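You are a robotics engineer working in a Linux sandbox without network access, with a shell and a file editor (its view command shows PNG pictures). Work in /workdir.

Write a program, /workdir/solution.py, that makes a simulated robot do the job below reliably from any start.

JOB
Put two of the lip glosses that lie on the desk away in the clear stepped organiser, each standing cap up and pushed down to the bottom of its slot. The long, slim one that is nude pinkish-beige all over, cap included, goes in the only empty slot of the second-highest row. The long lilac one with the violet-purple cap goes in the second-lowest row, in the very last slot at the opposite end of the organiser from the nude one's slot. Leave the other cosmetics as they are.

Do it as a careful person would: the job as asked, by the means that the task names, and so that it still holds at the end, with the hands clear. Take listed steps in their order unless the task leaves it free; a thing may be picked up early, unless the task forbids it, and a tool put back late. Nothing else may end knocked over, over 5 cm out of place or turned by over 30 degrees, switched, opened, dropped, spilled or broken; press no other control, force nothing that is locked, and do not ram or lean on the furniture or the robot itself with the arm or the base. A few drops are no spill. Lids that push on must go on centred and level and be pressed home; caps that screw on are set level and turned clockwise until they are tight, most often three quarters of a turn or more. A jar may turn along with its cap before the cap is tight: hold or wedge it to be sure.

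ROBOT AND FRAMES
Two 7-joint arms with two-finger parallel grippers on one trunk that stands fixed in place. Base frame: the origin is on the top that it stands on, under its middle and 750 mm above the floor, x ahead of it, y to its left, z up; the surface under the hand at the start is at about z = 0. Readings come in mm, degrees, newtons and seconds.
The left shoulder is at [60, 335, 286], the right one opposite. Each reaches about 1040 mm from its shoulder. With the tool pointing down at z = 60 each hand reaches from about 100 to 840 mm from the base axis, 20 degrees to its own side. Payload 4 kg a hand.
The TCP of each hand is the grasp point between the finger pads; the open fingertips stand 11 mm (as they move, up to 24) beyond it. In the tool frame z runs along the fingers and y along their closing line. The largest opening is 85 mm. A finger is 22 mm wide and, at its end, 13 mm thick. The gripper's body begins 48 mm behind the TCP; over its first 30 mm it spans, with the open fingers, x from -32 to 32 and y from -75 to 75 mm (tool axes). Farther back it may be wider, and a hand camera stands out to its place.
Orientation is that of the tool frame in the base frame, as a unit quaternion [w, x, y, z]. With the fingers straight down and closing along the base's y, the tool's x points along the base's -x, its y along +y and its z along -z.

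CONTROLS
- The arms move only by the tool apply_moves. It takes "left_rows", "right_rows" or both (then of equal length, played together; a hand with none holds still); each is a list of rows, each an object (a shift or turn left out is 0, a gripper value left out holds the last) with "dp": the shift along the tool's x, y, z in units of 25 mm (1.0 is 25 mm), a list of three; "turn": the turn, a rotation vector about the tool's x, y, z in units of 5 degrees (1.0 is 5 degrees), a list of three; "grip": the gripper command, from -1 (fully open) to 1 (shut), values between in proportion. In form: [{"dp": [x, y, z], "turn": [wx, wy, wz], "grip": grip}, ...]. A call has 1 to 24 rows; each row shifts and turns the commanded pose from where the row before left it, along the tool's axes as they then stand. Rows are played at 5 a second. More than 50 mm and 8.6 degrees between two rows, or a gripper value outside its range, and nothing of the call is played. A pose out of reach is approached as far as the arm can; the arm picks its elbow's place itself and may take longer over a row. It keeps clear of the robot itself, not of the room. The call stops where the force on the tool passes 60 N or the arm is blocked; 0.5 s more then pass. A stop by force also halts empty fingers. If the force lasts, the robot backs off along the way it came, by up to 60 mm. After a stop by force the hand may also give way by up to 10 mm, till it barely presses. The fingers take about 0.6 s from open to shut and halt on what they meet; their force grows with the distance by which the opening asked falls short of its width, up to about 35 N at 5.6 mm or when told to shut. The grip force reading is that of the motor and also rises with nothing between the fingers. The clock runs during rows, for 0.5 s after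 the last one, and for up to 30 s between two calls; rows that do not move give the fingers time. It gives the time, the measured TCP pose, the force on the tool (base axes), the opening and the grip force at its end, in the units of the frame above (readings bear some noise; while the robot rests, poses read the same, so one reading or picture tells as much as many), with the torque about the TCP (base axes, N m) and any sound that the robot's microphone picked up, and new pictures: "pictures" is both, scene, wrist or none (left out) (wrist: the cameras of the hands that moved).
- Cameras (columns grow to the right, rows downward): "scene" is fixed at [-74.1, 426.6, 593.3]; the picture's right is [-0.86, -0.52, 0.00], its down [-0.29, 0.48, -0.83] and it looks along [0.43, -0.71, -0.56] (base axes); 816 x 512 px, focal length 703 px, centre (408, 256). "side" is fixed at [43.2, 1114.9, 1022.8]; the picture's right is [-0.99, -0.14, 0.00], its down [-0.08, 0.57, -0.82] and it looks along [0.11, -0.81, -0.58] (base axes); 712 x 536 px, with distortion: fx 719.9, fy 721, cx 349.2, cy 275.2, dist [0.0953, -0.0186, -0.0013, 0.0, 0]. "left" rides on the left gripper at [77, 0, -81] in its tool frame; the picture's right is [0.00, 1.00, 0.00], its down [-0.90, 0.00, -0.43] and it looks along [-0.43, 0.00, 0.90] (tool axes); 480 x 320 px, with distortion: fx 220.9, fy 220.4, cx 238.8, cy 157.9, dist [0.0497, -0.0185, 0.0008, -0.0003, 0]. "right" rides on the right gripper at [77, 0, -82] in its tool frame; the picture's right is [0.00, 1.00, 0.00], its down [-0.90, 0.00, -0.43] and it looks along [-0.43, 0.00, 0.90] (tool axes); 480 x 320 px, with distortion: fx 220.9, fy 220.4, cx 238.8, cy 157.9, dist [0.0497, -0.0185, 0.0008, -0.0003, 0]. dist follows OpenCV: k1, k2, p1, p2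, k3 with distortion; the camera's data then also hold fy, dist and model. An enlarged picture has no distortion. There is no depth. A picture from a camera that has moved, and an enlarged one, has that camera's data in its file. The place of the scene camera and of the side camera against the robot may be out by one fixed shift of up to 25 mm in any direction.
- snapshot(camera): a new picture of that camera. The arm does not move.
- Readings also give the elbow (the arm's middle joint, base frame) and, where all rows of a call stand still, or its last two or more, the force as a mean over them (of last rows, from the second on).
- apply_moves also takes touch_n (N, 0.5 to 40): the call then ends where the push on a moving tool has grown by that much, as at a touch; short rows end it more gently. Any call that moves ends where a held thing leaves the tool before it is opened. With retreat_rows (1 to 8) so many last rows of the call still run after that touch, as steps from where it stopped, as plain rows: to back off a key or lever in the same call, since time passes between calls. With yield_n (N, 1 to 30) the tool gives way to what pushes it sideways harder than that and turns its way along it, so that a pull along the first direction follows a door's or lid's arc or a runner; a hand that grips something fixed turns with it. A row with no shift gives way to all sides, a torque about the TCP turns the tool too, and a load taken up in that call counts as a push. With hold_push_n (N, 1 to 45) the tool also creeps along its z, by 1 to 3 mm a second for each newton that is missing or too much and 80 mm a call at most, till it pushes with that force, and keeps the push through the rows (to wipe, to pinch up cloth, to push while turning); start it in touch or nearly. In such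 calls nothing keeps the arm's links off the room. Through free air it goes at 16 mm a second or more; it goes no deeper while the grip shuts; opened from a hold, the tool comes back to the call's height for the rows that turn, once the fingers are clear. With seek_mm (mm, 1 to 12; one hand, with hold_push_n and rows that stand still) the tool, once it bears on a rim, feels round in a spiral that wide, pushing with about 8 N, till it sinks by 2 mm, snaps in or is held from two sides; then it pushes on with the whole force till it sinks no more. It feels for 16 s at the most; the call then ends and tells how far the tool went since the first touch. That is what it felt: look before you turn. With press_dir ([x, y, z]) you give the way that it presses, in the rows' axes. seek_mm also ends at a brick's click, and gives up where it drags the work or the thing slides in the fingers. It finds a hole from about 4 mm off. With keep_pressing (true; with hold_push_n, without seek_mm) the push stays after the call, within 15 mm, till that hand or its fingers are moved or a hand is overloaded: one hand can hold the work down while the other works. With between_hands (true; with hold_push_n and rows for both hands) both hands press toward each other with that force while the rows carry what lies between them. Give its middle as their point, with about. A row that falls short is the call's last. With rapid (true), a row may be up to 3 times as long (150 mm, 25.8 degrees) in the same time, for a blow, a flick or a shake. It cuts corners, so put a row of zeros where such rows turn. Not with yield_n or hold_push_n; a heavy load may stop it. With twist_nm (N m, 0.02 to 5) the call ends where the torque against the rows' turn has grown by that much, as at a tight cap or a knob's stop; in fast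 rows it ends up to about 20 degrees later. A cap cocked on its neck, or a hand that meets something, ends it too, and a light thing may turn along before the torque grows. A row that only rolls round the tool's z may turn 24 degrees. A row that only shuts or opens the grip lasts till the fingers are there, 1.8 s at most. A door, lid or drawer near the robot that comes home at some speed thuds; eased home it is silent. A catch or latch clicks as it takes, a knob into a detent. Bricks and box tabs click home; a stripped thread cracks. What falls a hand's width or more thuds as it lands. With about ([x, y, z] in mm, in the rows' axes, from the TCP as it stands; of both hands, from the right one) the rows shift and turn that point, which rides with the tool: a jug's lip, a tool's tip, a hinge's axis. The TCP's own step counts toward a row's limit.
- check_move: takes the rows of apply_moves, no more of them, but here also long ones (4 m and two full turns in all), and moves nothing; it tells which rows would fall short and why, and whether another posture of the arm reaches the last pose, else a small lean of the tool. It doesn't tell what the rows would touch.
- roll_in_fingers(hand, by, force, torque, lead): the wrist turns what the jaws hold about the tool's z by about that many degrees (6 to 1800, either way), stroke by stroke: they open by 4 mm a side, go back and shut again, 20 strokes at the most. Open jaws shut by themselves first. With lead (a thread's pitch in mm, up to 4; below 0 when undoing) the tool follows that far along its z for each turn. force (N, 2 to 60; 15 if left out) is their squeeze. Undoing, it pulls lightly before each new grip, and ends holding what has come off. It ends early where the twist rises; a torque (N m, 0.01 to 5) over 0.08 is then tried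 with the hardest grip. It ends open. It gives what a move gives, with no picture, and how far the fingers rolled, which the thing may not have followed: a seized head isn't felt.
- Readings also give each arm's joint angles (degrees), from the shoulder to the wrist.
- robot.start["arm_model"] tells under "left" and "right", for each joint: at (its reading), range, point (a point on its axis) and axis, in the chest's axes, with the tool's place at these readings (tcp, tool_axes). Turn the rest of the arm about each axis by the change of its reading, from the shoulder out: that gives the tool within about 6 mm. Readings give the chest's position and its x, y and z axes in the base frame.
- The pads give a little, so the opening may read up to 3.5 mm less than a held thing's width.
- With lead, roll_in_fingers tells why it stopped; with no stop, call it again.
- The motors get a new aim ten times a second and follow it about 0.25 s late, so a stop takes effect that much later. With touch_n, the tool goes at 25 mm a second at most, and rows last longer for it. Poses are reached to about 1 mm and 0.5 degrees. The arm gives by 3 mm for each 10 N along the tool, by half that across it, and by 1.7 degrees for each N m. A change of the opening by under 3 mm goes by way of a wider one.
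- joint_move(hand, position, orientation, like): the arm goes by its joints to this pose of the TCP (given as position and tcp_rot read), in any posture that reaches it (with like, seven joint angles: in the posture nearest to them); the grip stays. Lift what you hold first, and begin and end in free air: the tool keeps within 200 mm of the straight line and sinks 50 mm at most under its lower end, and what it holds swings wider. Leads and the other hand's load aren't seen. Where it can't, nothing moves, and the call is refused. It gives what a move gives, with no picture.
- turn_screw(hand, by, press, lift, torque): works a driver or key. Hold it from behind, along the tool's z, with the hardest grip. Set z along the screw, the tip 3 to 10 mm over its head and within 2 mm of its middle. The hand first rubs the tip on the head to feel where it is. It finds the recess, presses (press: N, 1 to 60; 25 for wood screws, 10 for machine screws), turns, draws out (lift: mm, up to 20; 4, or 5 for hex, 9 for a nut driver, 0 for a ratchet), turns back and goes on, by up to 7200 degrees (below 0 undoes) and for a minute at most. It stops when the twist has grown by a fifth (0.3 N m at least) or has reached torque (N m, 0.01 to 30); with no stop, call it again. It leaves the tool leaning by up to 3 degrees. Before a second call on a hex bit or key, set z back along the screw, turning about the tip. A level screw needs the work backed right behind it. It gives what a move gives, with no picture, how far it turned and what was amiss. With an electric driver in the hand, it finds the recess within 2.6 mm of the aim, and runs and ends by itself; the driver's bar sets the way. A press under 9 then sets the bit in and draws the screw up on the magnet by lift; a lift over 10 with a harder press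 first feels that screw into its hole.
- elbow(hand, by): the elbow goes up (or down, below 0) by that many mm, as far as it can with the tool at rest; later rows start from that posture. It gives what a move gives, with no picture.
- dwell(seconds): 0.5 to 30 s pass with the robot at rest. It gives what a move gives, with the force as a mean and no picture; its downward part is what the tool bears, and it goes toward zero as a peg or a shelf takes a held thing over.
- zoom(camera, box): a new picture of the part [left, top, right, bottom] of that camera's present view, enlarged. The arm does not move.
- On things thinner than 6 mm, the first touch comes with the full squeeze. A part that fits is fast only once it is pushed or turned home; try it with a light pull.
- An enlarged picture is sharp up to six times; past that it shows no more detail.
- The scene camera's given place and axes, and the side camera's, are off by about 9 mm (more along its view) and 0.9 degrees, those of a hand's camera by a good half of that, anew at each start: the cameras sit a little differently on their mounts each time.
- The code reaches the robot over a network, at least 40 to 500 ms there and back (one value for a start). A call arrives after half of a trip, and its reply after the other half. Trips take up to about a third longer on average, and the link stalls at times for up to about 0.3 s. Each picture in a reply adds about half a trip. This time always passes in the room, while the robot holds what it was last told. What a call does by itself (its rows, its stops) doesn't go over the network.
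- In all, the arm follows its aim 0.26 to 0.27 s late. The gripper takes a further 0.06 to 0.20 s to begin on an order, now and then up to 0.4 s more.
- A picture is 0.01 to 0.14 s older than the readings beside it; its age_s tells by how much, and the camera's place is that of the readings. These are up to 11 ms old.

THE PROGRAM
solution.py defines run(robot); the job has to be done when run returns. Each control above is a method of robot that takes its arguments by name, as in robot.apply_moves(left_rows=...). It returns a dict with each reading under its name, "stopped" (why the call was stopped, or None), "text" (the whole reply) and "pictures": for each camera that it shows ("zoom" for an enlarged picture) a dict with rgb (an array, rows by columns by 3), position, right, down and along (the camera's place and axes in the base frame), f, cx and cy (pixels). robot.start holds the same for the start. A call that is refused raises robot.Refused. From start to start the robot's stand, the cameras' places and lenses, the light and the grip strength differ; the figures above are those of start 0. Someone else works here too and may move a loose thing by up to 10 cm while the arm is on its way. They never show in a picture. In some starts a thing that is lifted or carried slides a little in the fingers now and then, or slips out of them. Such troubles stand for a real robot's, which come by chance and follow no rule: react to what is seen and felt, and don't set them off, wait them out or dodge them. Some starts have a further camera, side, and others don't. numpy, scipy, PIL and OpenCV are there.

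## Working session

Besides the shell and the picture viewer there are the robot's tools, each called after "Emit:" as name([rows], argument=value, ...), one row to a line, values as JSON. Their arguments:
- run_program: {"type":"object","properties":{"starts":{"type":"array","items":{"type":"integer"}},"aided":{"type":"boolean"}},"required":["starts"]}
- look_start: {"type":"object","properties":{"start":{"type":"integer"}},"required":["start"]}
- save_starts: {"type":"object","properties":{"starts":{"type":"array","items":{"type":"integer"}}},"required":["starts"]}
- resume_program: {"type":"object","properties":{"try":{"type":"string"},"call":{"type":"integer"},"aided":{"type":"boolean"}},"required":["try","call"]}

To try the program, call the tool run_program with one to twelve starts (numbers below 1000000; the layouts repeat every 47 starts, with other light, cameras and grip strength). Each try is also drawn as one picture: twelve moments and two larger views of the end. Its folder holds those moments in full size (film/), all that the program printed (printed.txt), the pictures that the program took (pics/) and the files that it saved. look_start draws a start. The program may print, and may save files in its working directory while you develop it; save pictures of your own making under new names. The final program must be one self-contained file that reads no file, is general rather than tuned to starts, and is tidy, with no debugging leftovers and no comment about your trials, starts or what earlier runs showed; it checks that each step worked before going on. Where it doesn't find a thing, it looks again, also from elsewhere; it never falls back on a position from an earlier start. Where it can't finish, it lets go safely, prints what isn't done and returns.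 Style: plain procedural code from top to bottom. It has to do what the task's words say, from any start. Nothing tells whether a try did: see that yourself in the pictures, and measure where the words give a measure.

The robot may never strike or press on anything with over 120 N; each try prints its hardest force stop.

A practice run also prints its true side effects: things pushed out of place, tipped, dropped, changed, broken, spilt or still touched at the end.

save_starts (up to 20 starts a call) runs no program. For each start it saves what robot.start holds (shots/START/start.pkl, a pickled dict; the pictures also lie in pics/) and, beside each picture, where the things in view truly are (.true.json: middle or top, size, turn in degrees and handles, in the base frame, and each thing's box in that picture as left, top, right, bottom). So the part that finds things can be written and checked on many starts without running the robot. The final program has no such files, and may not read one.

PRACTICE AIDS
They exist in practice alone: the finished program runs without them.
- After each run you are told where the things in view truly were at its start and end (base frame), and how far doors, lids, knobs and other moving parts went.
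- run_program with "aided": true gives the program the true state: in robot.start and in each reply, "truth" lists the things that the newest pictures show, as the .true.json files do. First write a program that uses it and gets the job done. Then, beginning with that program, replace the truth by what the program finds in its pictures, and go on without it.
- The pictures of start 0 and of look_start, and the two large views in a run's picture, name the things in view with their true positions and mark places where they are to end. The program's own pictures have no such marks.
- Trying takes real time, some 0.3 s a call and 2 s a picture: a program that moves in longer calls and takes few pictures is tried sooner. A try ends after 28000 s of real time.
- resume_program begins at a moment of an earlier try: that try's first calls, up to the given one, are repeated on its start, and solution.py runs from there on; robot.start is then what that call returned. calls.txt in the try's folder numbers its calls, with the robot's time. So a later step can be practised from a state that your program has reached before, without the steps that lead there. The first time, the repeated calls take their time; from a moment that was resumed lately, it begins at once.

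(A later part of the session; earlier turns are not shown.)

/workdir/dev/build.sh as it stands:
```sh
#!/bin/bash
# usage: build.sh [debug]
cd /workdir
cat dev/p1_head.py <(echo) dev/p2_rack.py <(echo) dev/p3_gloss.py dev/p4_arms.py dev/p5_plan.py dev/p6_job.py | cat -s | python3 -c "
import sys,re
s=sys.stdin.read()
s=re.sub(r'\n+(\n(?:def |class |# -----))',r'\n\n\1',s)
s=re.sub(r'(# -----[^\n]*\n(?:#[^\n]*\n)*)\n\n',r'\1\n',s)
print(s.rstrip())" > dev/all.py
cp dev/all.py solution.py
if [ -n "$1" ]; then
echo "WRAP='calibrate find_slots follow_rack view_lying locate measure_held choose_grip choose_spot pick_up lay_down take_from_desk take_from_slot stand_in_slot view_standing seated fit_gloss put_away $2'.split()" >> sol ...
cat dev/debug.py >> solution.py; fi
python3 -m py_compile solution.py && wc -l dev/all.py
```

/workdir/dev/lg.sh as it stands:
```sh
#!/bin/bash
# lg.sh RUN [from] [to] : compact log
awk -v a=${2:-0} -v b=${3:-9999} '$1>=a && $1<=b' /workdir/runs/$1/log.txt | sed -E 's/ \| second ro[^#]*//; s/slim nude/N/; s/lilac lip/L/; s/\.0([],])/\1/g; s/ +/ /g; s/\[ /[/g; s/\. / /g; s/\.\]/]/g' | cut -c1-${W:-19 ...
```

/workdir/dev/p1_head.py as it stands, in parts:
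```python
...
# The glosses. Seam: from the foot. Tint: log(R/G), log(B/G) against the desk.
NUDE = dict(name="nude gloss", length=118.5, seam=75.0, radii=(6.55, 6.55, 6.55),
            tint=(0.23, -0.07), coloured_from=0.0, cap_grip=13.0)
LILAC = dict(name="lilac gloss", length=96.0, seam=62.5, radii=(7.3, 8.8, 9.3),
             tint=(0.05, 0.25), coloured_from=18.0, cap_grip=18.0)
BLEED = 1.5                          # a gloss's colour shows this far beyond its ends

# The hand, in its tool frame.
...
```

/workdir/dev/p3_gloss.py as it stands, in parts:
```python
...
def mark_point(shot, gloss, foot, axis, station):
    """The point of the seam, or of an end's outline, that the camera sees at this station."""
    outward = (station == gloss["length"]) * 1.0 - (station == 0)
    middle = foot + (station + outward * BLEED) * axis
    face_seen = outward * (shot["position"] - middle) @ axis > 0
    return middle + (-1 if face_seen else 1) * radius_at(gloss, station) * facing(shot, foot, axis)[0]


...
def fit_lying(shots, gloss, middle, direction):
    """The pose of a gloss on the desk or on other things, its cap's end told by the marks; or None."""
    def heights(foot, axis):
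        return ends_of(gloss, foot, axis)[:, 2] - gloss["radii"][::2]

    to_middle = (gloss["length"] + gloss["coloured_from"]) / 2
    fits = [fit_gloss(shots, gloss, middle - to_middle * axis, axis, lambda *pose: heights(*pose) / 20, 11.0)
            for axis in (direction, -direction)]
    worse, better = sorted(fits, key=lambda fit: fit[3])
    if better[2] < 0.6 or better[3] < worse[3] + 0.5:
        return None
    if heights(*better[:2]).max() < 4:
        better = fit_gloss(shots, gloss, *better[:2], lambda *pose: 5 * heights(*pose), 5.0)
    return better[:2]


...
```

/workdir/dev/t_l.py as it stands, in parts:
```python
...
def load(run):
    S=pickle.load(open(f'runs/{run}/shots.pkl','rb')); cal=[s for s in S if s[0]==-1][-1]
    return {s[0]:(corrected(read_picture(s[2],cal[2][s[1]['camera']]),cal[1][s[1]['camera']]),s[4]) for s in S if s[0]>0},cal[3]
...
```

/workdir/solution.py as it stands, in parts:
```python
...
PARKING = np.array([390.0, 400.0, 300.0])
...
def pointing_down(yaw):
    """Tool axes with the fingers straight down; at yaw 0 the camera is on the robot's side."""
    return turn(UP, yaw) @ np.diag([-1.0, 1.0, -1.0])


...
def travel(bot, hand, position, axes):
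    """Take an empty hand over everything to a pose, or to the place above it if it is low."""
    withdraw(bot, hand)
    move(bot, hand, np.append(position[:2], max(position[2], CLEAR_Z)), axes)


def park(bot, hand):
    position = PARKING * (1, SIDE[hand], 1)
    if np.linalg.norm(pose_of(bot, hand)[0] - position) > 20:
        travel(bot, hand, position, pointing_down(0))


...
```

```bash
cd /workdir && python3 - <<'EOF'
s=open('dev/p1_head.py').read()
s=s.replace("length=118.5","length=118.0").replace("length=96.0","length=95.0").replace("BLEED = 1.5                          # a gloss's colour shows this far beyond its ends\n","")
open('dev/p1_head.py','w').write(s)
s=open('dev/p3_gloss.py').read()
s=s.replace("middle = foot + (station + outward * BLEED) * axis","middle = foot + station * axis").replace("heights(*better[:2]).max() < 4","heights(*better[:2]).max() < 8")
open('dev/p3_gloss.py','w').write(s)
EOF
dev/build.sh debug; W=200 dev/lg.sh 010_start8 26 46 | grep -v fit_gloss| cut -c1-175; echo ...;  W=200 dev/lg.sh 010_start8 96 105| cut -c1-175; echo ...;  W=200 dev/lg.sh 010_start8 130 146| cut -c1-175
```

```text
1061 dev/all.py
 26 56.4  l 21 [358.7 133.8 217.1] w 85.2 F [-0.2 -0.4 0.3] q [-52 17 -72 129 -20 30 83] # N [364, 76, 7] y-83.0 t90 | L [266, 45, 8] y-6.0 t89## 
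 28 58.2  l 4 [401.2 81.4 226.7] w 85.2 F [0 -0.1 -0.4] q [-10 23 -47 104 2 52 47] # N [364, 76, 7] y-83.0 t90 | L [266, 45, 8] y-6.0 t89## 
 29 58.2 > view_lying = None [0.8s]
 30 61.6  l 4 [299.3 127.1 215.7] w 85.2 F [0.2 0.2 1.1] q [-79 7 -94 137 -40 33 101] # N [364, 76, 7] y-83.0 t90 | L [266, 45, 8] y-6.0 t89## 
 32 63.5  l 4 [341.6 73.1 225.9] w 85.2 F [-0.3 -0.3 0 ] q [-98 -24 -106 112 -44 67 92] # N [364, 76, 7] y-83.0 t90 | L [266, 45, 8] y-6.0 t89## 
 33 63.5 > view_lying = None [0.6s]
 34 66.4  l 7 [325.4 -49.1 215 ] w 85.2 F [-0.5 0.1 -0.8] q [-102 -26 -122 114 -64 60 118] # N [364, 76, 7] y-83.0 t90 | L [266, 45, 8] y-6.0 t89## 
 36 68.1  l 4 [348 -113 225.6] w 85.2 F [-0.1 -0.7 0.3] q [-101 -41 -119 84 -53 81 89] # N [364, 76, 7] y-83.0 t90 | L [266, 45, 8] y-6.0 t89## 
 37 68.1 > view_lying = None [0.4s]
 38 72.5  l 15 [365.6 -82.3 303.7] w 85.2 F [-0.4 -0.1 0.5] q [-116 -41 -134 57 -35 104 151] # N [364, 76, 7] y-83.0 t90 | L [266, 45, 8] y-6.0 t89## 
 40 79.3  l 21 [334.1 132.4 215.5] w 85.2 F [0.2 0.5 0.5] q [-106 -10 -103 133 -56 52 124] # N [364, 76, 7] y-83.0 t90 | L [266, 45, 8] y-6.0 t89## 
 42 81.0  l 4 [375.6 80.9 227.2] w 85.2 F [-0.4 0.6 -0.1] q [-105 -28 -107 108 -46 72 97] # N [364, 76, 7] y-83.0 t90 | L [266, 45, 8] y-6.0 t89## 
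 43 81.0 > view_lying = ((shot, shot), [321.8 72 6.5], [0.994 0.112 -0.001]) [0.6s]
 43 81.0 > locate = (shot, (shot, shot), [321.8 72 6.5], [0.994 0.112 -0.001]) [5.8s]
 43 81.0 > choose_grip = (left, (-2.00, 2.44, 0)) [0.7s]
 43 81.0 > choose_spot = [430 230 0] [0.1s]
 44 86.8  l 18 [319.2 70.9 209.8] w 85.2 F [0.1 -0.5 0.5] q [-96 -22 -123 108 -22 61 159] # N [364, 76, 7] y-83.0 t90 | L [266, 45, 8] y-6.0 t89## 
 45 88.3  l 1 [319.3 71 209.6] w 18.9 F [0.1 0.7 0.4] q [-96 -22 -123 108 -22 61 159] # N [364, 76, 7] y-83.0 t90 | L [266, 45, 8] y-6.0 t89## 
 46 94.8  l 7 [318.4 72.4 70.3] w 18.9 F [-0.2 0.6 -0.4] q [-112 -34 -143 119 -34 37 169] # N [364, 76, 7] y-83.0 t90 | L [266, 45, 8] y-6.0 t89## 
...
 96 191.6  r 2 [402.7 -79.3 195.8] w 13.3 F [-0.1 -0.2 -0.5] q [13 27 -33 99 16 60 129] # N [401, -79, 108] y-179.0 t1 | L [266, 45, 8] y-6.0 t89## 
 97 194.9  r 13 [402.5 -78.6 162.6] w 13.3 F [-0.1 -0.6 -0.3] q [14 29 -32 102 19 54 127] # N [402, -78, 75] y-179.0 t1 | L [266, 45, 8] y-6.0 t89## 
 98 196.8  r 6 [403.4 -80.1 149.7] w 13.3 F [0.2 -0.2 0 ] q [15 30 -31 103 20 53 126] # N [403, -80, 62] y-179.0 t0 | L [266, 45, 8] y-6.0 t89## 
 99 199.0  r 15 [402.5 -80.1 145.7] w 13.3 F [0.4 0.1 1 ] q [15 30 -31 104 20 52 126] # N [402, -80, 58] y-179.0 t1 | L [266, 45, 8] y-6.0 t89## stopped in row 8 (right hand):
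100 200.1  r 1 [402.5 -80.1 145.5] w 20.0 F [0 -0.2 0 ] q [15 30 -31 104 20 52 126] # N [402, -79, 58] y-179.0 t0 | L [266, 45, 8] y-6.0 t89## 
100 200.1 > stand_in_slot = None [0.3s]
101 202.0  r 6 [403.1 -80.5 195.8] w 20.0 F [-0.6 -0.2 0.5] q [13 26 -33 99 17 60 129] # N [402, -79, 58] y-179.0 t0 | L [266, 45, 8] y-6.0 t89## 
102 203.1  r 2 [402.5 -79 209.6] w 20.0 F [-0.6 0.1 0.4] q [13 26 -34 98 16 62 129] # N [402, -79, 58] y-179.0 t0 | L [266, 45, 8] y-6.0 t89## 
103 205.2  l 24 [371 163.9 241.7] w 84.9 F [0.5 -0.9 0.5] q [-176 -23 -149 124 -58 82 176] # N [402, -79, 58] y-179.0 t0 | L [266, 45, 8] y-6.0 t89## left hand out of reach, a
104 206.1  l 1 [370.9 163.7 241.5] w 84.9 F [0.1 1 -0.2] q [-175 -23 -149 124 -58 82 176] # N [402, -79, 58] y-179.0 t0 | L [266, 45, 8] y-6.0 t89## 
104 206.1 ! view_standing SETBACK the left hand fell short of its aim
105 207.6  l 19 [376 207.6 254.9] w 84.9 F [0.2 -0.5 -0.5] q [-175 -16 -150 118 -47 78 175] # N [402, -79, 58] y-179.0 t0 | L [266, 45, 8] y-6.0 t89## left hand out of reach, 
105 207.6 ! view_standing SETBACK the left hand fell short of its aim
...
130 249.6  l 2 [267.2 39 29.3] w 16.6 F [-0.1 -0.1 1 ] q [-106 -38 -149 123 -40 29 82] # N [402, -79, 58] y-179.0 t0 | L [268, 45, 8] y-4.0 t89## 
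131 251.3  l 5 [267.9 39.9 64.4] w 16.6 F [1.1 0.4 -0.3] q [-104 -34 -145 121 -34 35 78] # N [402, -79, 58] y-179.0 t0 | L [268, 46, 43] y-4.0 t89## 
131 251.3 > pick_up = None [0.1s] (([30.1 0 10.2], [-0.98 0 0.198]))
132 253.4  l 7 [269.2 38.8 203.6] w 16.6 F [1.1 0 -0.2] q [-92 -19 -132 110 -17 58 62] # N [402, -79, 58] y-179.0 t0 | L [270, 45, 182] y-4.0 t89## 
133 256.3  l 11 [377.5 262.9 204.8] w 16.6 F [-0.4 -0.8 -0.1] q [-126 -16 -124 115 -16 57 105] # N [402, -79, 58] y-179.0 t0 | L [378, 269, 183] y-4.0 t89## 
134 258.4  l 7 [378.7 263 63.5] w 16.6 F [0.5 0.9 -0.8] q [-143 -33 -140 127 -39 34 127] # N [402, -79, 58] y-179.0 t0 | L [379, 269, 42] y-4.0 t89## 
135 262.1  l 14 [362.5 278.1 66.2] w 16.6 F [0.1 -0.5 0.4] q [-168 -26 -174 131 -3 23 176] # N [402, -79, 58] y-179.0 t0 | L [368, 279, 45] y-90.0 t89## 
136 262.9  l 8 [362.4 278.2 66.1] w 16.6 F [0.3 0.1 -0.2] q [-168 -26 -174 131 -3 23 176] # N [402, -79, 58] y-179.0 t0 | L [368, 279, 45] y-90.0 t89## left hand out of reach,
136 262.9 ! lay_down SETBACK the left hand fell short of its aim
136 262.9 ! take_from_desk SETBACK the left hand fell short of its aim
137 264.1  l 2 [363.1 279.5 66.2] w 16.6 F [0.2 -0.1 0.1] q [-169 -26 -174 131 -3 23 176] # N [402, -79, 58] y-179.0 t0 | L [369, 280, 45] y-90.0 t89## 
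138 265.3  l 2 [362.3 278.1 67 ] w 16.6 F [-0.1 0.3 -0.2] q [-168 -26 -174 131 -3 23 176] # N [402, -79, 58] y-179.0 t0 | L [368, 279, 46] y-90.0 t89## 
139 266.2  l 9 [362.2 278.1 66.9] w 16.6 F [-0.6 0.3 -1 ] q [-168 -26 -174 131 -3 23 176] # N [402, -79, 58] y-179.0 t0 | L [368, 279, 46] y-90.0 t89## left hand out of reach,
139 266.2 ! lay_down SETBACK the left hand fell short of its aim
140 267.4  l 2 [363.4 278.3 66.9] w 16.6 F [0.3 -0.3 0.1] q [-168 -26 -174 131 -3 24 176] # N [402, -79, 58] y-179.0 t0 | L [369, 279, 46] y-90.0 t89## 
141 268.5  l 2 [362.2 277.9 66.6] w 16.6 F [-0.4 0.3 -0.1] q [-168 -26 -174 131 -3 23 176] # N [402, -79, 58] y-179.0 t0 | L [368, 279, 46] y-90.0 t89## 
142 270.6  l 8 [363 277.9 43.6] w 16.6 F [0.3 0.8 -0.1] q [-169 -30 -175 132 -3 18 176] # N [402, -79, 58] y-179.0 t0 | L [369, 279, 22] y-90.0 t89## left hand out of reach, a
143 271.7  l 1 [363 277.9 43.6] w 31.1 F [-0.4 -0.6 -0.5] q [-169 -30 -175 132 -3 18 176] # N [402, -79, 58] y-179.0 t0 | L [367, 280, 8] y-90.0 t89## 
143 271.7 > lay_down = None [0.0s]
144 273.6  l 6 [363 276.6 94.5] w 31.1 F [0 0.2 0 ] q [-167 -21 -173 129 -2 30 176] # N [402, -79, 58] y-179.0 t0 | L [367, 280, 8] y-90.0 t89## 
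145 275.1  l 4 [362.1 276.6 210.5] w 31.1 F [0.1 -0.1 1 ] q [-155 -8 -160 118 -1 54 175] # N [402, -79, 58] y-179.0 t0 | L [367, 280, 8] y-90.0 t89## 
146 276.4  l 5 [367.8 297.5 227.6] w 31.1 F [-0.6 0.2 -0.1] q [-172 -6 -175 116 2 58 175] # N [402, -79, 58] y-179.0 t0 | L [367, 280, 8] y-90.0 t89## left hand out of reach, 
146 276.4 ! view_standing SETBACK the left hand fell short of its aim
```

```bash
cd /workdir && W=330 dev/lg.sh 010_start11 158 177 | sed -E 's/# N[^|]*\|//' ; W=330 dev/lg.sh 010_start9 372 378 | sed -E 's/# N[^|]*\|//'
```

```text
158 303.6  l 2 [363.7 280.5 32.9] w 15.6 F [-0.9 -0.4 2.3] q [-6 34 -20 132 34 19 -42]  L [370, 280, 8] y-113.0 t89## 
159 305.2  l 5 [362.8 280.2 67.4] w 15.6 F [0.2 0.5 -0.1] q [-12 29 -28 130 30 27 -39]  L [369, 280, 43] y-113.0 t89## 
159 305.2 > pick_up = None [0.1s] (([-30.9 0 9.3], [0.972 0 0.234]))
160 308.7  l 21 [371.7 303.5 101.1] w 0.0 F [0.5 -0.6 0 ] q [-68 55 -72 125 34 40 39]  L [422, 278, 8] y33.0 t89## stopped in row 15 (left hand): the held thing left the tool; the commanded pose is now the measured one
160 308.7 ! take_from_desk SETBACK it slipped out of the fingers
161 309.7  l 1 [371.8 303.3 101.3] w 24.6 F [0.1 -1.3 0.1] q [-68 55 -72 125 34 40 39]  L [442, 292, 8] y-143.0 t89## 
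162 311.5  l 6 [370.7 329.1 144.5] w 24.6 F [0 -1 0.7] q [-75 53 -79 120 29 50 43]  L [442, 292, 8] y-143.0 t89## 
163 312.7  l 3 [371.5 327.6 210.8] w 24.6 F [-0.2 -0.1 1 ] q [-78 48 -88 115 21 59 44]  L [442, 292, 8] y-143.0 t89## 
164 317.9  l 23 [390.4 401 298.4] w 24.6 F [0.9 -0.7 -0.2] q [-64 53 -113 101 48 101 131]  L [442, 292, 8] y-143.0 t89## 
165 320.7  r 11 [373 -17.1 211.5] w 84.7 F [0.5 -0.2 -0.1] q [9 38 -54 88 24 74 114]  L [442, 292, 8] y-143.0 t89## 
166 320.7 > follow_rack = True [0.1s] rack [388.3 -15.2 0.8]
167 323.2  r 9 [304.1 -54.4 209 ] w 84.7 F [-0.1 -0.2 0 ] q [0 15 -65 122 36 43 118]  L [442, 292, 8] y-143.0 t89## 
169 326.1  r 11 [304 21.7 210.8] w 84.7 F [-0.1 -0.1 0.2] q [38 28 -43 100 39 68 60]  L [442, 292, 8] y-143.0 t89## 
170 326.1 > fit_gloss = ([356.5 -61 5.3], [-0.457 0.457 0.762], 0.00, 0) [0.0s]
170 326.1 > view_standing = None [0.2s]
171 329.7  r 12 [389.4 -398.5 298.6] w 84.7 F [0.2 1.2 0.2] q [-70 17 -73 101 16 75 174]  L [442, 292, 8] y-143.0 t89## 
172 330.9  l 1 [390.4 401 298.4] w 85.0 F [0.2 -0.2 -0.3] q [-64 53 -113 101 48 101 131]  L [442, 292, 8] y-143.0 t89## 
173 333.2  l 9 [365.5 115.5 302.5] w 85.0 F [0 0.3 -0.1] q [-14 46 -90 85 33 98 106]  L [442, 292, 8] y-143.0 t89## 
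175 338.5  l 10 [467.7 311 224 ] w 85.0 F [0.2 0 1.3] q [-44 62 -84 79 32 96 111]  L [442, 292, 8] y-143.0 t89## the left forearm leant on something, up to 30 N stops so far: 1 stopped in row 10 (left hand): the arm was blocked (forearm on something outside); the commanded pose is now the measured 
175 338.5 ! view_lying SETBACK stopped in row 10 (left hand): the arm was blocked (forearm on something outside); the commanded pose is now the measured one
175 338.5 ! locate SETBACK stopped in row 10 (left hand): the arm was blocked (forearm on something outside); the commanded pose is now the measured one
175 338.5 ! take_from_desk SETBACK stopped in row 10 (left hand): the arm was blocked (forearm on something outside); the commanded pose is now the measured one
176 341.3  l 11 [390.9 400.3 300.4] w 85.0 F [-0.8 -1.4 -0.3] q [-66 48 -109 101 45 97 136]  L [442, 292, 8] y-143.0 t89## stops so far: 1
177 344.2  r 11 [375.8 -15.5 209.1] w 84.7 F [0.1 0.8 -0.4] q [9 39 -55 88 25 74 114]  L [442, 292, 8] y-143.0 t89## stops so far: 1
372 823.4 > fit_gloss = ([380 -55.8 9.6], [-0.373 0.267 0.889], 0.00, 0) [0.0s]
372 823.4 > view_standing = None [0.2s]
373 827.5  r 11 [392 -400.2 298.2] w 84.8 F [-0.3 0.3 -0.2] q [-70 18 -74 101 18 75 172]  L [386, 142, 15] y165.0 t76## 
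374 829.2  l 1 [389.2 402.6 299.3] w 85.1 F [0.7 -0.5 -0.3] q [-65 53 -113 101 48 101 131]  L [386, 142, 15] y165.0 t76## 
375 832.1  l 10 [367.2 64.9 303.1] w 85.1 F [0.1 0.8 -0.3] q [-5 48 -86 79 34 98 104]  L [386, 142, 15] y165.0 t76## 
377 836.9  l 6 [420.1 122.3 220.9] w 85.1 F [0.4 0.5 -0.5] q [-6 63 -78 70 35 107 131]  L [386, 142, 15] y165.0 t76## the left forearm leant on something, up to 83 N hardest press of base, trunk or arm so far: 79 N stops so far: 1 stopped in row 6 (left hand): the arm was blocked (forearm on somet
377 836.9 ! view_lying SETBACK stopped in row 6 (left hand): the arm was blocked (forearm on something outside); the commanded pose is now the measured one
377 836.9 ! locate SETBACK stopped in row 6 (left hand): the arm was blocked (forearm on something outside); the commanded pose is now the measured one
377 836.9 ! take_from_desk SETBACK stopped in row 6 (left hand): the arm was blocked (forearm on something outside); the commanded pose is now the measured one
378 839.7  l 9 [389.4 399.5 300 ] w 85.1 F [0 0 -0.7] q [-69 44 -106 101 43 93 140]  L [386, 142, 15] y165.0 t76## hardest press of base, trunk or arm so far: 79 N stops so far: 1
```

```bash
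cd /workdir && grep -l "leant" runs/*/log.txt; cat > dev/fk.py <<'EOF'
import pickle,numpy as np,re,sys,glob
from scipy.spatial.transform import Rotation as R
st=pickle.load(open('/workdir/shots/0/start.pkl','rb')); M=st['arm_model']
def fk(hand,q):
    m=M[hand]; J=m['joints'] if isinstance(m,dict) and 'joints' in m else m
    T=np.eye(4); pts=[]
    for j,a in zip(J,q):
        p=np.array(j['point'],float); ax=np.array(j['axis'],float)
        pts.append((T@np.append(p,1))[:3])
        r=R.from_rotvec(np.radians(a-j['at'])*ax).as_matrix(); A=np.eye(4); A[:3,:3]=r; A[:3,3]=p-r@p; T=T@A
    return np.array(pts+[(T@np.append(m['tcp'],1))[:3]])+(0,0,286), T[:3,:3]
if __name__=='__main__':
    print(M['left'])
    for f in sorted(glob.glob('/workdir/runs/010*/log.txt')):
        rows=[]
        for l in open(f):
            m=re.match(r' *(\d+) +([\d.]+) +\. (\w) (\d+) \[([^]]*)\] w ([\d.-]+) F \[([^]]*)\] q \[([^]]*)\]',l)
            if m:
                q=np.array(m[8].split(),float); P,_=fk('left' if m[3]=='l' else 'right',q); rows.append((round(P[5,0]),int(m[1]),m[3],P[5].round().tolist(),'blocked' in l,q[1]))
        print(f[14:26],[r[1:5] for r in sorted(rows,reverse=True) if r[4]][:1],[r[1:4] for r in sorted(rows,reverse=True) if not r[4]][:4], 'min q2',min(r[5] for r in rows if r[2]=='l'),min(r[5] for r in rows if r[2]=='r'))
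EOF
python3 dev/fk.py
```

```text
runs/010_start11/log.txt
runs/010_start9/log.txt
{'at': [1.42, 22.75, -37.59, 89.63, 14.33, 72.5, 138.82], 'range': [[-175.0, 175.0], [-126.0, 126.0], [-175.0, 175.0], [2.0, 145.0], [-175.0, 175.0], [-117.0, 117.0], [-175.0, 175.0]], 'point': [[60.0, 330.0, -128.3], [60.1, 335.4, 0.0], [141.6, 339.7, 194.0], [219.3, 332.7, 389.6], [365.2, 196.9, 328.4], [441.1, 130.2, 296.6], [441.0, 130.1, 129.1]], 'axis': [[0.0, 0.0, -1.0], [0.0248, 0.9997, 0.0], [0.3867, -0.0096, 0.9222], [0.5821, 0.7781, -0.236], [0.7178, -0.6281, -0.3005], [0.6585, 0.7526, 0.0001], [0.0002, -0.0001, -1.0]], 'slides': [False, False, False, False, False, False, False], 'tcp': [441.0, 130.0, -12.9], 'tool_axes': [[-1.0, 0.0002, -0.0002], [0.0002, 1.0, -0.0001], [0.0002, -0.0001, -1.0]]}Traceback (most recent call last):
  File "/workdir/dev/fk.py", line 19, in <module>
    q=np.array(m[8].split(),float); P,_=fk('left' if m[3]=='l' else 'right',q); rows.append((round(P[5,0]),int(m[1]),m[3],P[5].round().tolist(),'blocked' in l,q[1]))
                                        ~~^^^^^^^^^^^^^^^^^^^^^^^^^^^^^^^^^^^^
  File "/workdir/dev/fk.py", line 8, in fk
    p=np.array(j['point'],float); ax=np.array(j['axis'],float)
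               ~^^^^^^^^^
TypeError: string indices must be integers, not 'str'
```

View /workdir/start0/pics/000_side.png

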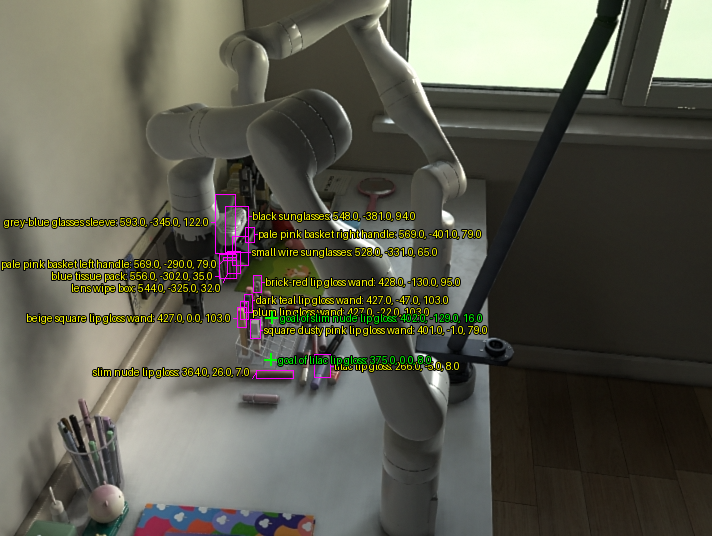

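```bash
cd /workdir && python3 - <<'EOF'
s=open('dev/fk.py').read()
s=s.replace("""    m=M[hand]; J=m['joints'] if isinstance(m,dict) and 'joints' in m else m
""","""    m=M[hand]; J=[dict(point=p,axis=a,at=t) for p,a,t in zip(m['point'],m['axis'],m['at'])]
""").replace("    print(M['left'])\n","")
open('dev/fk.py','w').write(s)
EOF
python3 dev/fk.py; grep -h "leant" runs/010_start{9,11}/log.txt | sed -E 's/# .*##//' | cut -c1-170 | head -4
```

```text
010_start10/ [] [(19, 'r', [503.0, -81.0, 505.0]), (154, 'l', [498.0, 123.0, 483.0]), (101, 'l', [488.0, 126.0, 484.0]), (128, 'l', [487.0, 130.0, 480.0])] min q2 7.0 12.0
010_start11/ [(252, 'l', [598.0, 433.0, 482.0], True)] [(19, 'r', [506.0, -135.0, 503.0]), (10, 'l', [506.0, 109.0, 508.0]), (100, 'l', [484.0, 77.0, 483.0]), (126, 'l', [476.0, 90.0, 481.0])] min q2 10.0 9.0
010_start12/ [] [(19, 'r', [511.0, -189.0, 501.0]), (10, 'l', [509.0, 62.0, 506.0]), (199, 'l', [492.0, 261.0, 525.0]), (99, 'l', [491.0, 32.0, 474.0])] min q2 6.0 2.0
010_start7/l [] [(19, 'r', [507.0, -84.0, 501.0]), (10, 'l', [496.0, 156.0, 498.0]), (102, 'l', [489.0, 125.0, 481.0]), (129, 'l', [488.0, 128.0, 474.0])] min q2 10.0 14.0
010_start8/l [] [(10, 'l', [505.0, 103.0, 504.0]), (19, 'r', [501.0, -130.0, 506.0]), (119, 'l', [486.0, 95.0, 478.0]), (63, 'l', [471.0, 312.0, 522.0])] min q2 -59.0 15.0
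010_start9/l [(377, 'l', [579.0, 103.0, 482.0], True)] [(268, 'l', [514.0, 69.0, 477.0]), (19, 'r', [508.0, -188.0, 506.0]), (10, 'l', [506.0, 56.0, 505.0]), (131, 'l', [495.0, 28.0, 483.0])] min q2 7.0 3.0
377  836.9      . l 6 [420.1 122.3 220.9] w 85.1 F [ 0.4  0.5 -0.5] q [ -6  63 -78  70  35 107 131]  the left forearm leant on something, up to 83 N hardest press of base
175  338.5      . l 10 [467.7 311.  224. ] w 85.0 F [0.2 0.  1.3] q [-44  62 -84  79  32  96 111]  the left forearm leant on something, up to 30 N stops so far: 1 stopped
186  360.1      . l 10 [479.6 312.9 219.7] w 85.0 F [ 0.2 -0.7  0.1] q [-42  61 -78  76  29  96 116]  the left forearm leant on something, up to 30 N stops so far: 2 stop
187  362.9    . l 11 [389.9 400.  300.3] w 85.0 F [ 0.3  0.1 -0.2] q [ -69   44 -105  101   42   92  140]  the left forearm leant on something, up to 8 N stops so far: 2
```

```bash
cd /workdir && for r in 010_start12 010_start9 010_start7; do echo $r; grep -E "q \[ *-?[0-9]+ +(-?[0-9]|1[0-2]) " runs/$r/log.txt | sed -E 's/# .*//; s/ +/ /g; s/F \[[^]]*\]//' | head -12; done; W=120 dev/lg.sh 010_start12 1 100 | grep -v '>' | sed -E 's/F \[[^]]*\]//; s/#.*//' | grep ' r ' | head -50
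```

```text
010_start12
 44 94.3 . l 5 [300.4 218.5 209.6] w 24.8  q [-38 8 -68 124 9 54 145] 
 49 105.8 . l 17 [354.4 219.6 208.5] w 24.8  q [ 2 9 -21 117 4 54 -26] 
 50 107.0 . l 1 [354.4 219.5 208.4] w 19.0  q [ 2 9 -21 117 4 54 -27] 
 90 190.3 . r 9 [ 304.7 -103.8 212.6] w 84.5  q [ 8 2 -42 128 14 36 146] 
126 264.6 . l 17 [351.2 230.5 209.8] w 31.1  q [-18 11 -42 118 9 55 -28] 
127 265.8 . l 1 [351.3 230.5 209.8] w 21.9  q [-18 11 -42 118 9 55 -28] 
137 285.7 . l 4 [350.1 227.8 209. ] w 24.9  q [-16 11 -41 118 9 55 -28] 
142 298.2 . r 9 [ 304.2 -105.8 210.5] w 84.5  q [-24 8 -77 128 25 37 135] 
150 316.3 . l 21 [352.6 281.8 217.2] w 85.2  q [-70 10 -51 129 -33 49 121] 
185 390.7 . l 24 [391.5 385.4 291. ] w 24.6  q [-27 6 -19 104 2 71 174] 
189 398.1 . r 9 [ 304.6 -104.8 211.9] w 84.5  q [-23 8 -77 128 25 38 135] 
216 454.3 . r 9 [ 303.6 -105.8 210.2] w 84.5  q [-26 11 -83 128 31 39 129] 
010_start9
 45 102.0 . l 5 [300.7 216.9 209.9] w 24.6  q [-39 9 -70 123 10 54 144] 
 50 114.5 . l 17 [354.4 222.2 208.3] w 24.6  q [ 1 9 -22 118 4 54 -25] 
 51 115.8 . l 1 [354.3 222.2 208.2] w 18.6  q [ 1 9 -22 118 4 54 -25] 
 95 210.1 . r 9 [ 303.8 -102.9 210.9] w 84.8  q [ -2 3 -52 128 16 35 144] 
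123 268.8 . r 9 [ 302.9 -102.9 210.3] w 84.8  q [-21 8 -75 128 26 38 133] 
176 384.1 . r 9 [ 304.2 -104.6 210.7] w 84.8  q [-24 9 -78 128 27 38 133] 
204 444.6 . r 9 [ 304.7 -106.4 215.6] w 84.8  q [-28 9 -83 127 28 40 133] 
231 502.8 . r 9 [ 304.9 -106.3 212. ] w 84.8  q [-28 11 -84 128 30 39 131] 
260 565.0 . r 9 [ 307.1 -105.6 211.3] w 84.8  q [-26 11 -81 127 31 39 130] 
273 595.7 . l 18 [289.9 88. 210.2] w 85.3  q [ 36 11 -12 114 3 55 -124] 
274 597.6 . l 1 [290. 88. 210.] w 23.9  q [ 36 11 -12 114 3 55 -124] 
294 642.5 . l 16 [344.8 222.2 208.8] w 31.1  q [-22 11 -49 118 10 54 -31] 
010_start7
 50 103.4 . l 17 [384.5 321.9 210.4] w 25.2  q [-24 12 -30 115 7 56 -11] 
 51 105.2 . l 1 [384.6 321.9 210.2] w 19.6  q [-24 12 -30 115 7 55 -11] 
186 363.0 . l 16 [259.5 147.3 208.9] w 85.4  q [-19 10 -67 123 11 54 41] 
187 364.4 . l 1 [259.5 147.2 208.9] w 24.6  q [-19 10 -67 123 11 54 41] 
207 405.6 . l 17 [370.5 321.7 209.3] w 31.0  q [-33 11 -39 117 8 55 -10] 
208 406.6 . l 1 [370.5 321.7 209.3] w 21.9  q [-33 11 -39 117 8 55 -10] 
218 425.8 . l 4 [372.1 322. 208.2] w 24.6  q [-32 11 -38 117 8 54 -10] 
 1 2.5  r 7 [390.6 -400 299.3] w 85.2  q [-69 15 -70 101 15 74 176] 
 13 28.9  r 10 [349 -66.5 215.6] w 85.2  q [0 30 -60 101 26 66 112] 
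 15 32.9  r 15 [354.1 -40.9 223 ] w 85.2  q [14 16 -39 110 16 48 40] 
 17 37.8  r 19 [390.3 -128.7 221.8] w 85.2  q [-26 42 -72 98 19 70 149] 
 19 40.3  r 7 [373.8 -185.2 222.7] w 85.2  q [-17 42 -60 90 18 87 134] 
 21 44.2  r 7 [390.3 -399.6 301.7] w 85.2  q [-72 19 -78 101 20 76 170] 
 60 132.4  r 13 [361.1 71.6 258.8] w 85.2  q [-18 37 -74 114 10 21 130] 
 61 133.9  r 1 [361.3 71.2 259.2] w 29.7  q [-18 37 -74 114 10 20 131] 
 62 135.7  r 5 [360.1 126.7 201.6] w 29.7  q [-1 41 -60 113 13 10 127] 
 65 138.8  r 5 [361.1 152.7 177.3] w 29.7  q [7 42 -53 112 14 6 125] 
 66 141.5  r 10 [361.1 170.7 160 ] w 29.7  q [12 44 -49 110 15 4 124] 
 67 143.0  r 2 [361 170.8 160.1] w 13.1  q [12 44 -49 111 15 3 124] 
 70 148.8  r 9 [361.1 77.4 198.1] w 13.1  q [36 36 -30 83 19 67 112] 
 72 158.4  r 10 [363.1 -131.9 197.6] w 13.1  q [6 18 -34 110 12 55 135] 
 78 166.1  r 9 [401.6 -129.8 195.7] w 13.1  q [7 22 -31 105 13 56 137] 
 79 169.4  r 13 [403.5 -129.3 161.8] w 13.1  q [8 25 -30 108 16 51 135] 
 80 171.3  r 6 [402.4 -130.1 149.6] w 13.1  q [9 26 -29 109 17 48 134] 
 81 173.6  r 16 [402.6 -130.1 144.4] w 13.1  q [9 27 -29 110 17 48 133] 
 82 174.9  r 1 [402.6 -130.1 144.3] w 19.9  q [9 27 -29 110 17 48 133] 
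 83 176.9  r 6 [402.4 -130.1 194.7] w 19.9  q [7 22 -32 105 14 56 136] 
 84 178.0  r 2 [402 -130.9 210 ] w 19.9  q [6 21 -32 104 13 59 137] 
 87 185.9  r 3 [372.6 -66.7 208 ] w 19.9  q [14 28 -34 95 10 68 131] 
 89 187.8  r 1 [372.8 -66.9 207.9] w 84.5  q [14 28 -34 95 10 68 131] 
 90 190.3  r 9 [304.7 -103.8 212.6] w 84.5  q [8 2 -42 128 14 36 146] 
 92 193.7  r 11 [303.1 -26.5 211.7] w 84.5  q [41 20 -30 108 31 60 68] 
 94 198.1  r 11 [392 -399.5 299.3] w 84.5  q [-68 15 -70 101 15 74 176] 
```

```bash
cd /workdir && dev/build.sh && cat >> solution.py <<'EOF'


def run(robot):
    bot = SimpleNamespace(robot=robot, now=robot.start, rack=None, spot=None, blocked=[], held={})
    def show(tag, hand="left"):
        print(tag, bot.now["time"], np.round(bot.now[hand + "_position"]), np.round(bot.now[hand + "_joint angles"]), np.round(bot.now[hand + "_elbow"]), bot.now["stopped"])
    def jm(hand, position, axes, like):
        x, y, z, w = Rotation.from_matrix(axes).as_quat()
        try:
            bot.now = robot.joint_move(hand=hand, position=list(map(float, position)), orientation=[w, x, y, z], like=like)
            print(bot.now["text"][-300:])
        except robot.Refused as e:
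            print("refused", e)
    park(bot, "right")
    travel(bot, "left", np.array([350., 280, 215]), pointing_down(90)); show("a")
    travel(bot, "left", np.array([354., 220, 210]), pointing_down(180)); show("b")
    bot.now = robot.elbow(hand="left", by=-40); show("elbow"); print(bot.now["text"][-300:])
    travel(bot, "left", np.array([354., 220, 220]), pointing_down(180)); show("c")
    robot.dwell(seconds=3); travel(bot, "left", np.array([354., 220, 210]), pointing_down(180)); show("c2")
    travel(bot, "left", np.array([350., 280, 215]), pointing_down(90)); show("d")
    jm("left", [370, 200, 280], pointing_down(90), [-110, -25, -125, 110, -30, 60, 120]); show("flipped")
    jm("left", [370, 200, 280], pointing_down(90), [-45, 40, -75, 105, 25, 70, 60]); show("mended")
    jm("left", [370, 200, 280], pointing_down(90), [-110, -25, -125, 110, -30, 60, 120]); show("flipped")
    jm("left", PARKING, pointing_down(45), [-60, 40, -90, 100, 35, 85, 100]); show("mended")
    jm("right", PARKING * (1, -1, 1), pointing_down(-45), [-60, 40, -90, 100, 35, 85, 100]); show("right", "right")
EOF
```

```text
1061 dev/all.py
```

Emit:
run_program(starts=[0], aided=true)

```text
start 0: the program ran to its end; ended at 39 s after 13 calls; force stops 0; side effects: none; picture: runs/011_start0/film.png
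truly, at the start (base frame, mm): slim nude lip gloss middle [364.0, 26.0, 7.0], turned -83.0 degrees; third row sixth slot top [402.0, -129.0, 16.0], turned -89.0 degrees; lilac lip gloss middle [266.0, -5.0, 8.0], turned -6.0 degrees; second row first slot top [375.0, 0.0, 8.0], turned -89.0 degrees; grey-blue glasses sleeve middle [593.0, -345.0, 122.0], turned -90.0 degrees; beige square lip gloss wand middle [427.0, 0.0, 103.0], turned -90.0 degrees; black sunglasses middle [548.0, -381.0, 94.0], turned -98.0 degrees; small wire sunglasses middle [528.0, -331.0, 65.0], turned -90.0 degrees; pale pink basket left handle middle [569.0, -290.0, 79.0], turned to -0.0 degrees (shut 0.0, open 104.0); brick-red lip gloss wand middle [428.0, -130.0, 95.0], turned -90.0 degrees; plum lip gloss wand middle [427.0, -22.0, 103.0], turned -90.0 degrees; square dusty pink lip gloss wand middle [401.0, -1.0, 79.0], turned -90.0 degrees; dark teal lip gloss wand middle [427.0, -47.0, 103.0], turned -90.0 degrees; pale pink basket right handle middle [569.0, -401.0, 79.0], turned to -0.0 degrees (shut 0.0, open 104.0); blue tissue pack middle [556.0, -302.0, 35.0], turned -89.0 degrees; lens wipe box middle [544.0, -325.0, 32.0], turned -90.0 degrees
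truly, at the end (base frame, mm): slim nude lip gloss middle [364.0, 26.0, 7.0], turned -83.0 degrees; third row sixth slot top [402.0, -129.0, 16.0], turned -89.0 degrees; lilac lip gloss middle [266.0, -5.0, 8.0], turned -6.0 degrees; second row first slot top [375.0, 0.0, 8.0], turned -89.0 degrees; sweet tub lid middle [451.0, -530.0, 109.0], turned -128.0 degrees; mint pen cap middle [566.0, 371.0, 130.0], turned -59.0 degrees; green-capped pen cap middle [552.0, 342.0, 123.0], turned -59.0 degrees; grey-blue click pen button middle [598.0, 376.0, 168.0], slid to -0.0 (shut 0.0, open 5.0); grey-capped pen cap middle [557.0, 326.0, 119.0], turned -59.0 degrees; black sunglasses middle [548.0, -381.0, 94.0], turned -98.0 degrees; short black pen cap middle [581.0, 375.0, 123.0], turned -58.0 degrees; lilac highlighter pen cap middle [570.0, 315.0, 123.0], turned -58.0 degrees; white and lime pen button middle [614.0, 363.0, 166.0], slid to -0.0 (shut 0.0, open 5.0); grey-blue glasses sleeve middle [593.0, -345.0, 122.0], turned -90.0 degrees; gold pen cap middle [618.0, 346.0, 148.0], turned -59.0 degrees; small wire sunglasses middle [528.0, -331.0, 65.0], turned -90.0 degrees
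truly, parts that move: pale pink basket left handle turns from 0 (shut) to 104 (open) degrees: -0 at the start, -0 to -0 on the way, -0 at the end; pale pink basket right handle turns from 0 (shut) to 104 (open) degrees: -0 at the start, -0 to -0 on the way, -0 at the end; grey-blue click pen button slides from 0 (shut) to 5 (open) mm: -0 at the start, -0 to -0 on the way, -0 at the end; powder compact lid turns from 0 (shut) to 100 (open) degrees: 0.1 at the start, 0.1 to 0.1 on the way, 0.1 at the end; white and lime pen button slides from 0 (shut) to 5 (open) mm: -0 at the start, -0 to -0 on the way, -0 at the end
0.6]
right_torque: [0.0, -0.03, 0.01]
right_gripper_width: 85.1
right_gripper_force: 0.0
right_joint angles: [-72.1, 36.9, -99.0, 101.3, 36.5, 86.2, 148.1]
right_elbow: [124.3, -570.7, 624.1]
chest position: [-0.2, 0.1, 285.8]
chest axes: [[1.0, 0.0, 0.0], [0.0, 1.0, 0.0], [0.0, 0.0, 1.0]]
c 12.3 [353. 221. 221.] [-40.  26. -81. 115.  29.  64. -54.] [190. 454. 667.] None
c2 16.9 [355. 220. 210.] [-38.  27. -79. 116.  30.  62. -56.] [202. 451. 663.] None
d 20.3 [349. 279. 215.] [ -48.   52. -106.  118.   49.   84.   17.] [264. 582. 551.] None
.4, -0.1, 0.7]
right_torque: [0.01, -0.02, 0.0]
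right_gripper_width: 85.1
right_gripper_force: 0.1
right_joint angles: [-72.1, 36.9, -99.0, 101.3, 36.5, 86.2, 148.1]
right_elbow: [124.3, -570.7, 624.1]
chest position: [-0.2, 0.1, 285.8]
chest axes: [[1.0, 0.0, 0.0], [0.0, 1.0, 0.0], [0.0, 0.0, 1.0]]
flipped 25.0 [371. 200. 280.] [-99. -20. -99. 104. -21.  74.  95.] [ 70. 180. 679.] None
 -0.2, -0.4]
right_torque: [0.01, -0.01, -0.01]
right_gripper_width: 85.1
right_gripper_force: 0.1
right_joint angles: [-72.1, 36.9, -99.0, 101.3, 36.5, 86.2, 148.1]
right_elbow: [124.3, -570.7, 624.1]
chest position: [-0.2, 0.1, 285.8]
chest axes: [[1.0, 0.0, 0.0], [0.0, 1.0, 0.0], [0.0, 0.0, 1.0]]
mended 28.5 [370. 200. 280.] [-36.  20. -76. 104.  20.  72.  44.] [165. 419. 684.] None
.2, -0.3, 0.4]
right_torque: [0.02, 0.0, -0.01]
right_gripper_width: 85.1
right_gripper_force: 0.1
right_joint angles: [-72.1, 36.9, -99.0, 101.3, 36.5, 86.2, 148.1]
right_elbow: [124.3, -570.7, 624.1]
chest position: [-0.2, 0.1, 285.8]
chest axes: [[1.0, 0.0, 0.0], [0.0, 1.0, 0.0], [0.0, 0.0, 1.0]]
flipped 32.0 [370. 200. 280.] [-98. -19. -99. 104. -20.  73.  94.] [ 68. 184. 682.] None
.8, 0.5, 0.2]
right_torque: [-0.02, -0.02, 0.0]
right_gripper_width: 85.1
right_gripper_force: 0.1
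right_joint angles: [-72.1, 36.9, -99.0, 101.3, 36.5, 86.2, 148.1]
right_elbow: [124.3, -570.7, 624.1]
chest position: [-0.2, 0.1, 285.8]
chest axes: [[1.0, 0.0, 0.0], [0.0, 1.0, 0.0], [0.0, 0.0, 1.0]]
mended 35.6 [390. 400. 300.] [-72.  36. -97. 101.  35.  86. 105.] [122. 563. 631.] None
0.6, -0.7, -1.2]
right_torque: [0.0, 0.02, 0.0]
right_gripper_width: 85.1
right_gripper_force: 0.0
right_joint angles: [-72.1, 35.2, -96.9, 101.0, 35.2, 85.1, 105.1]
right_elbow: [120.4, -563.2, 634.3]
chest position: [-0.2, 0.1, 285.8]
chest axes: [[1.0, 0.0, 0.0], [0.0, 1.0, 0.0], [0.0, 0.0, 1.0]]
right 38.6 [ 390. -400.  300.] [-72.  35. -97. 101.  35.  85. 105.] [ 120. -563.  634.] None
```

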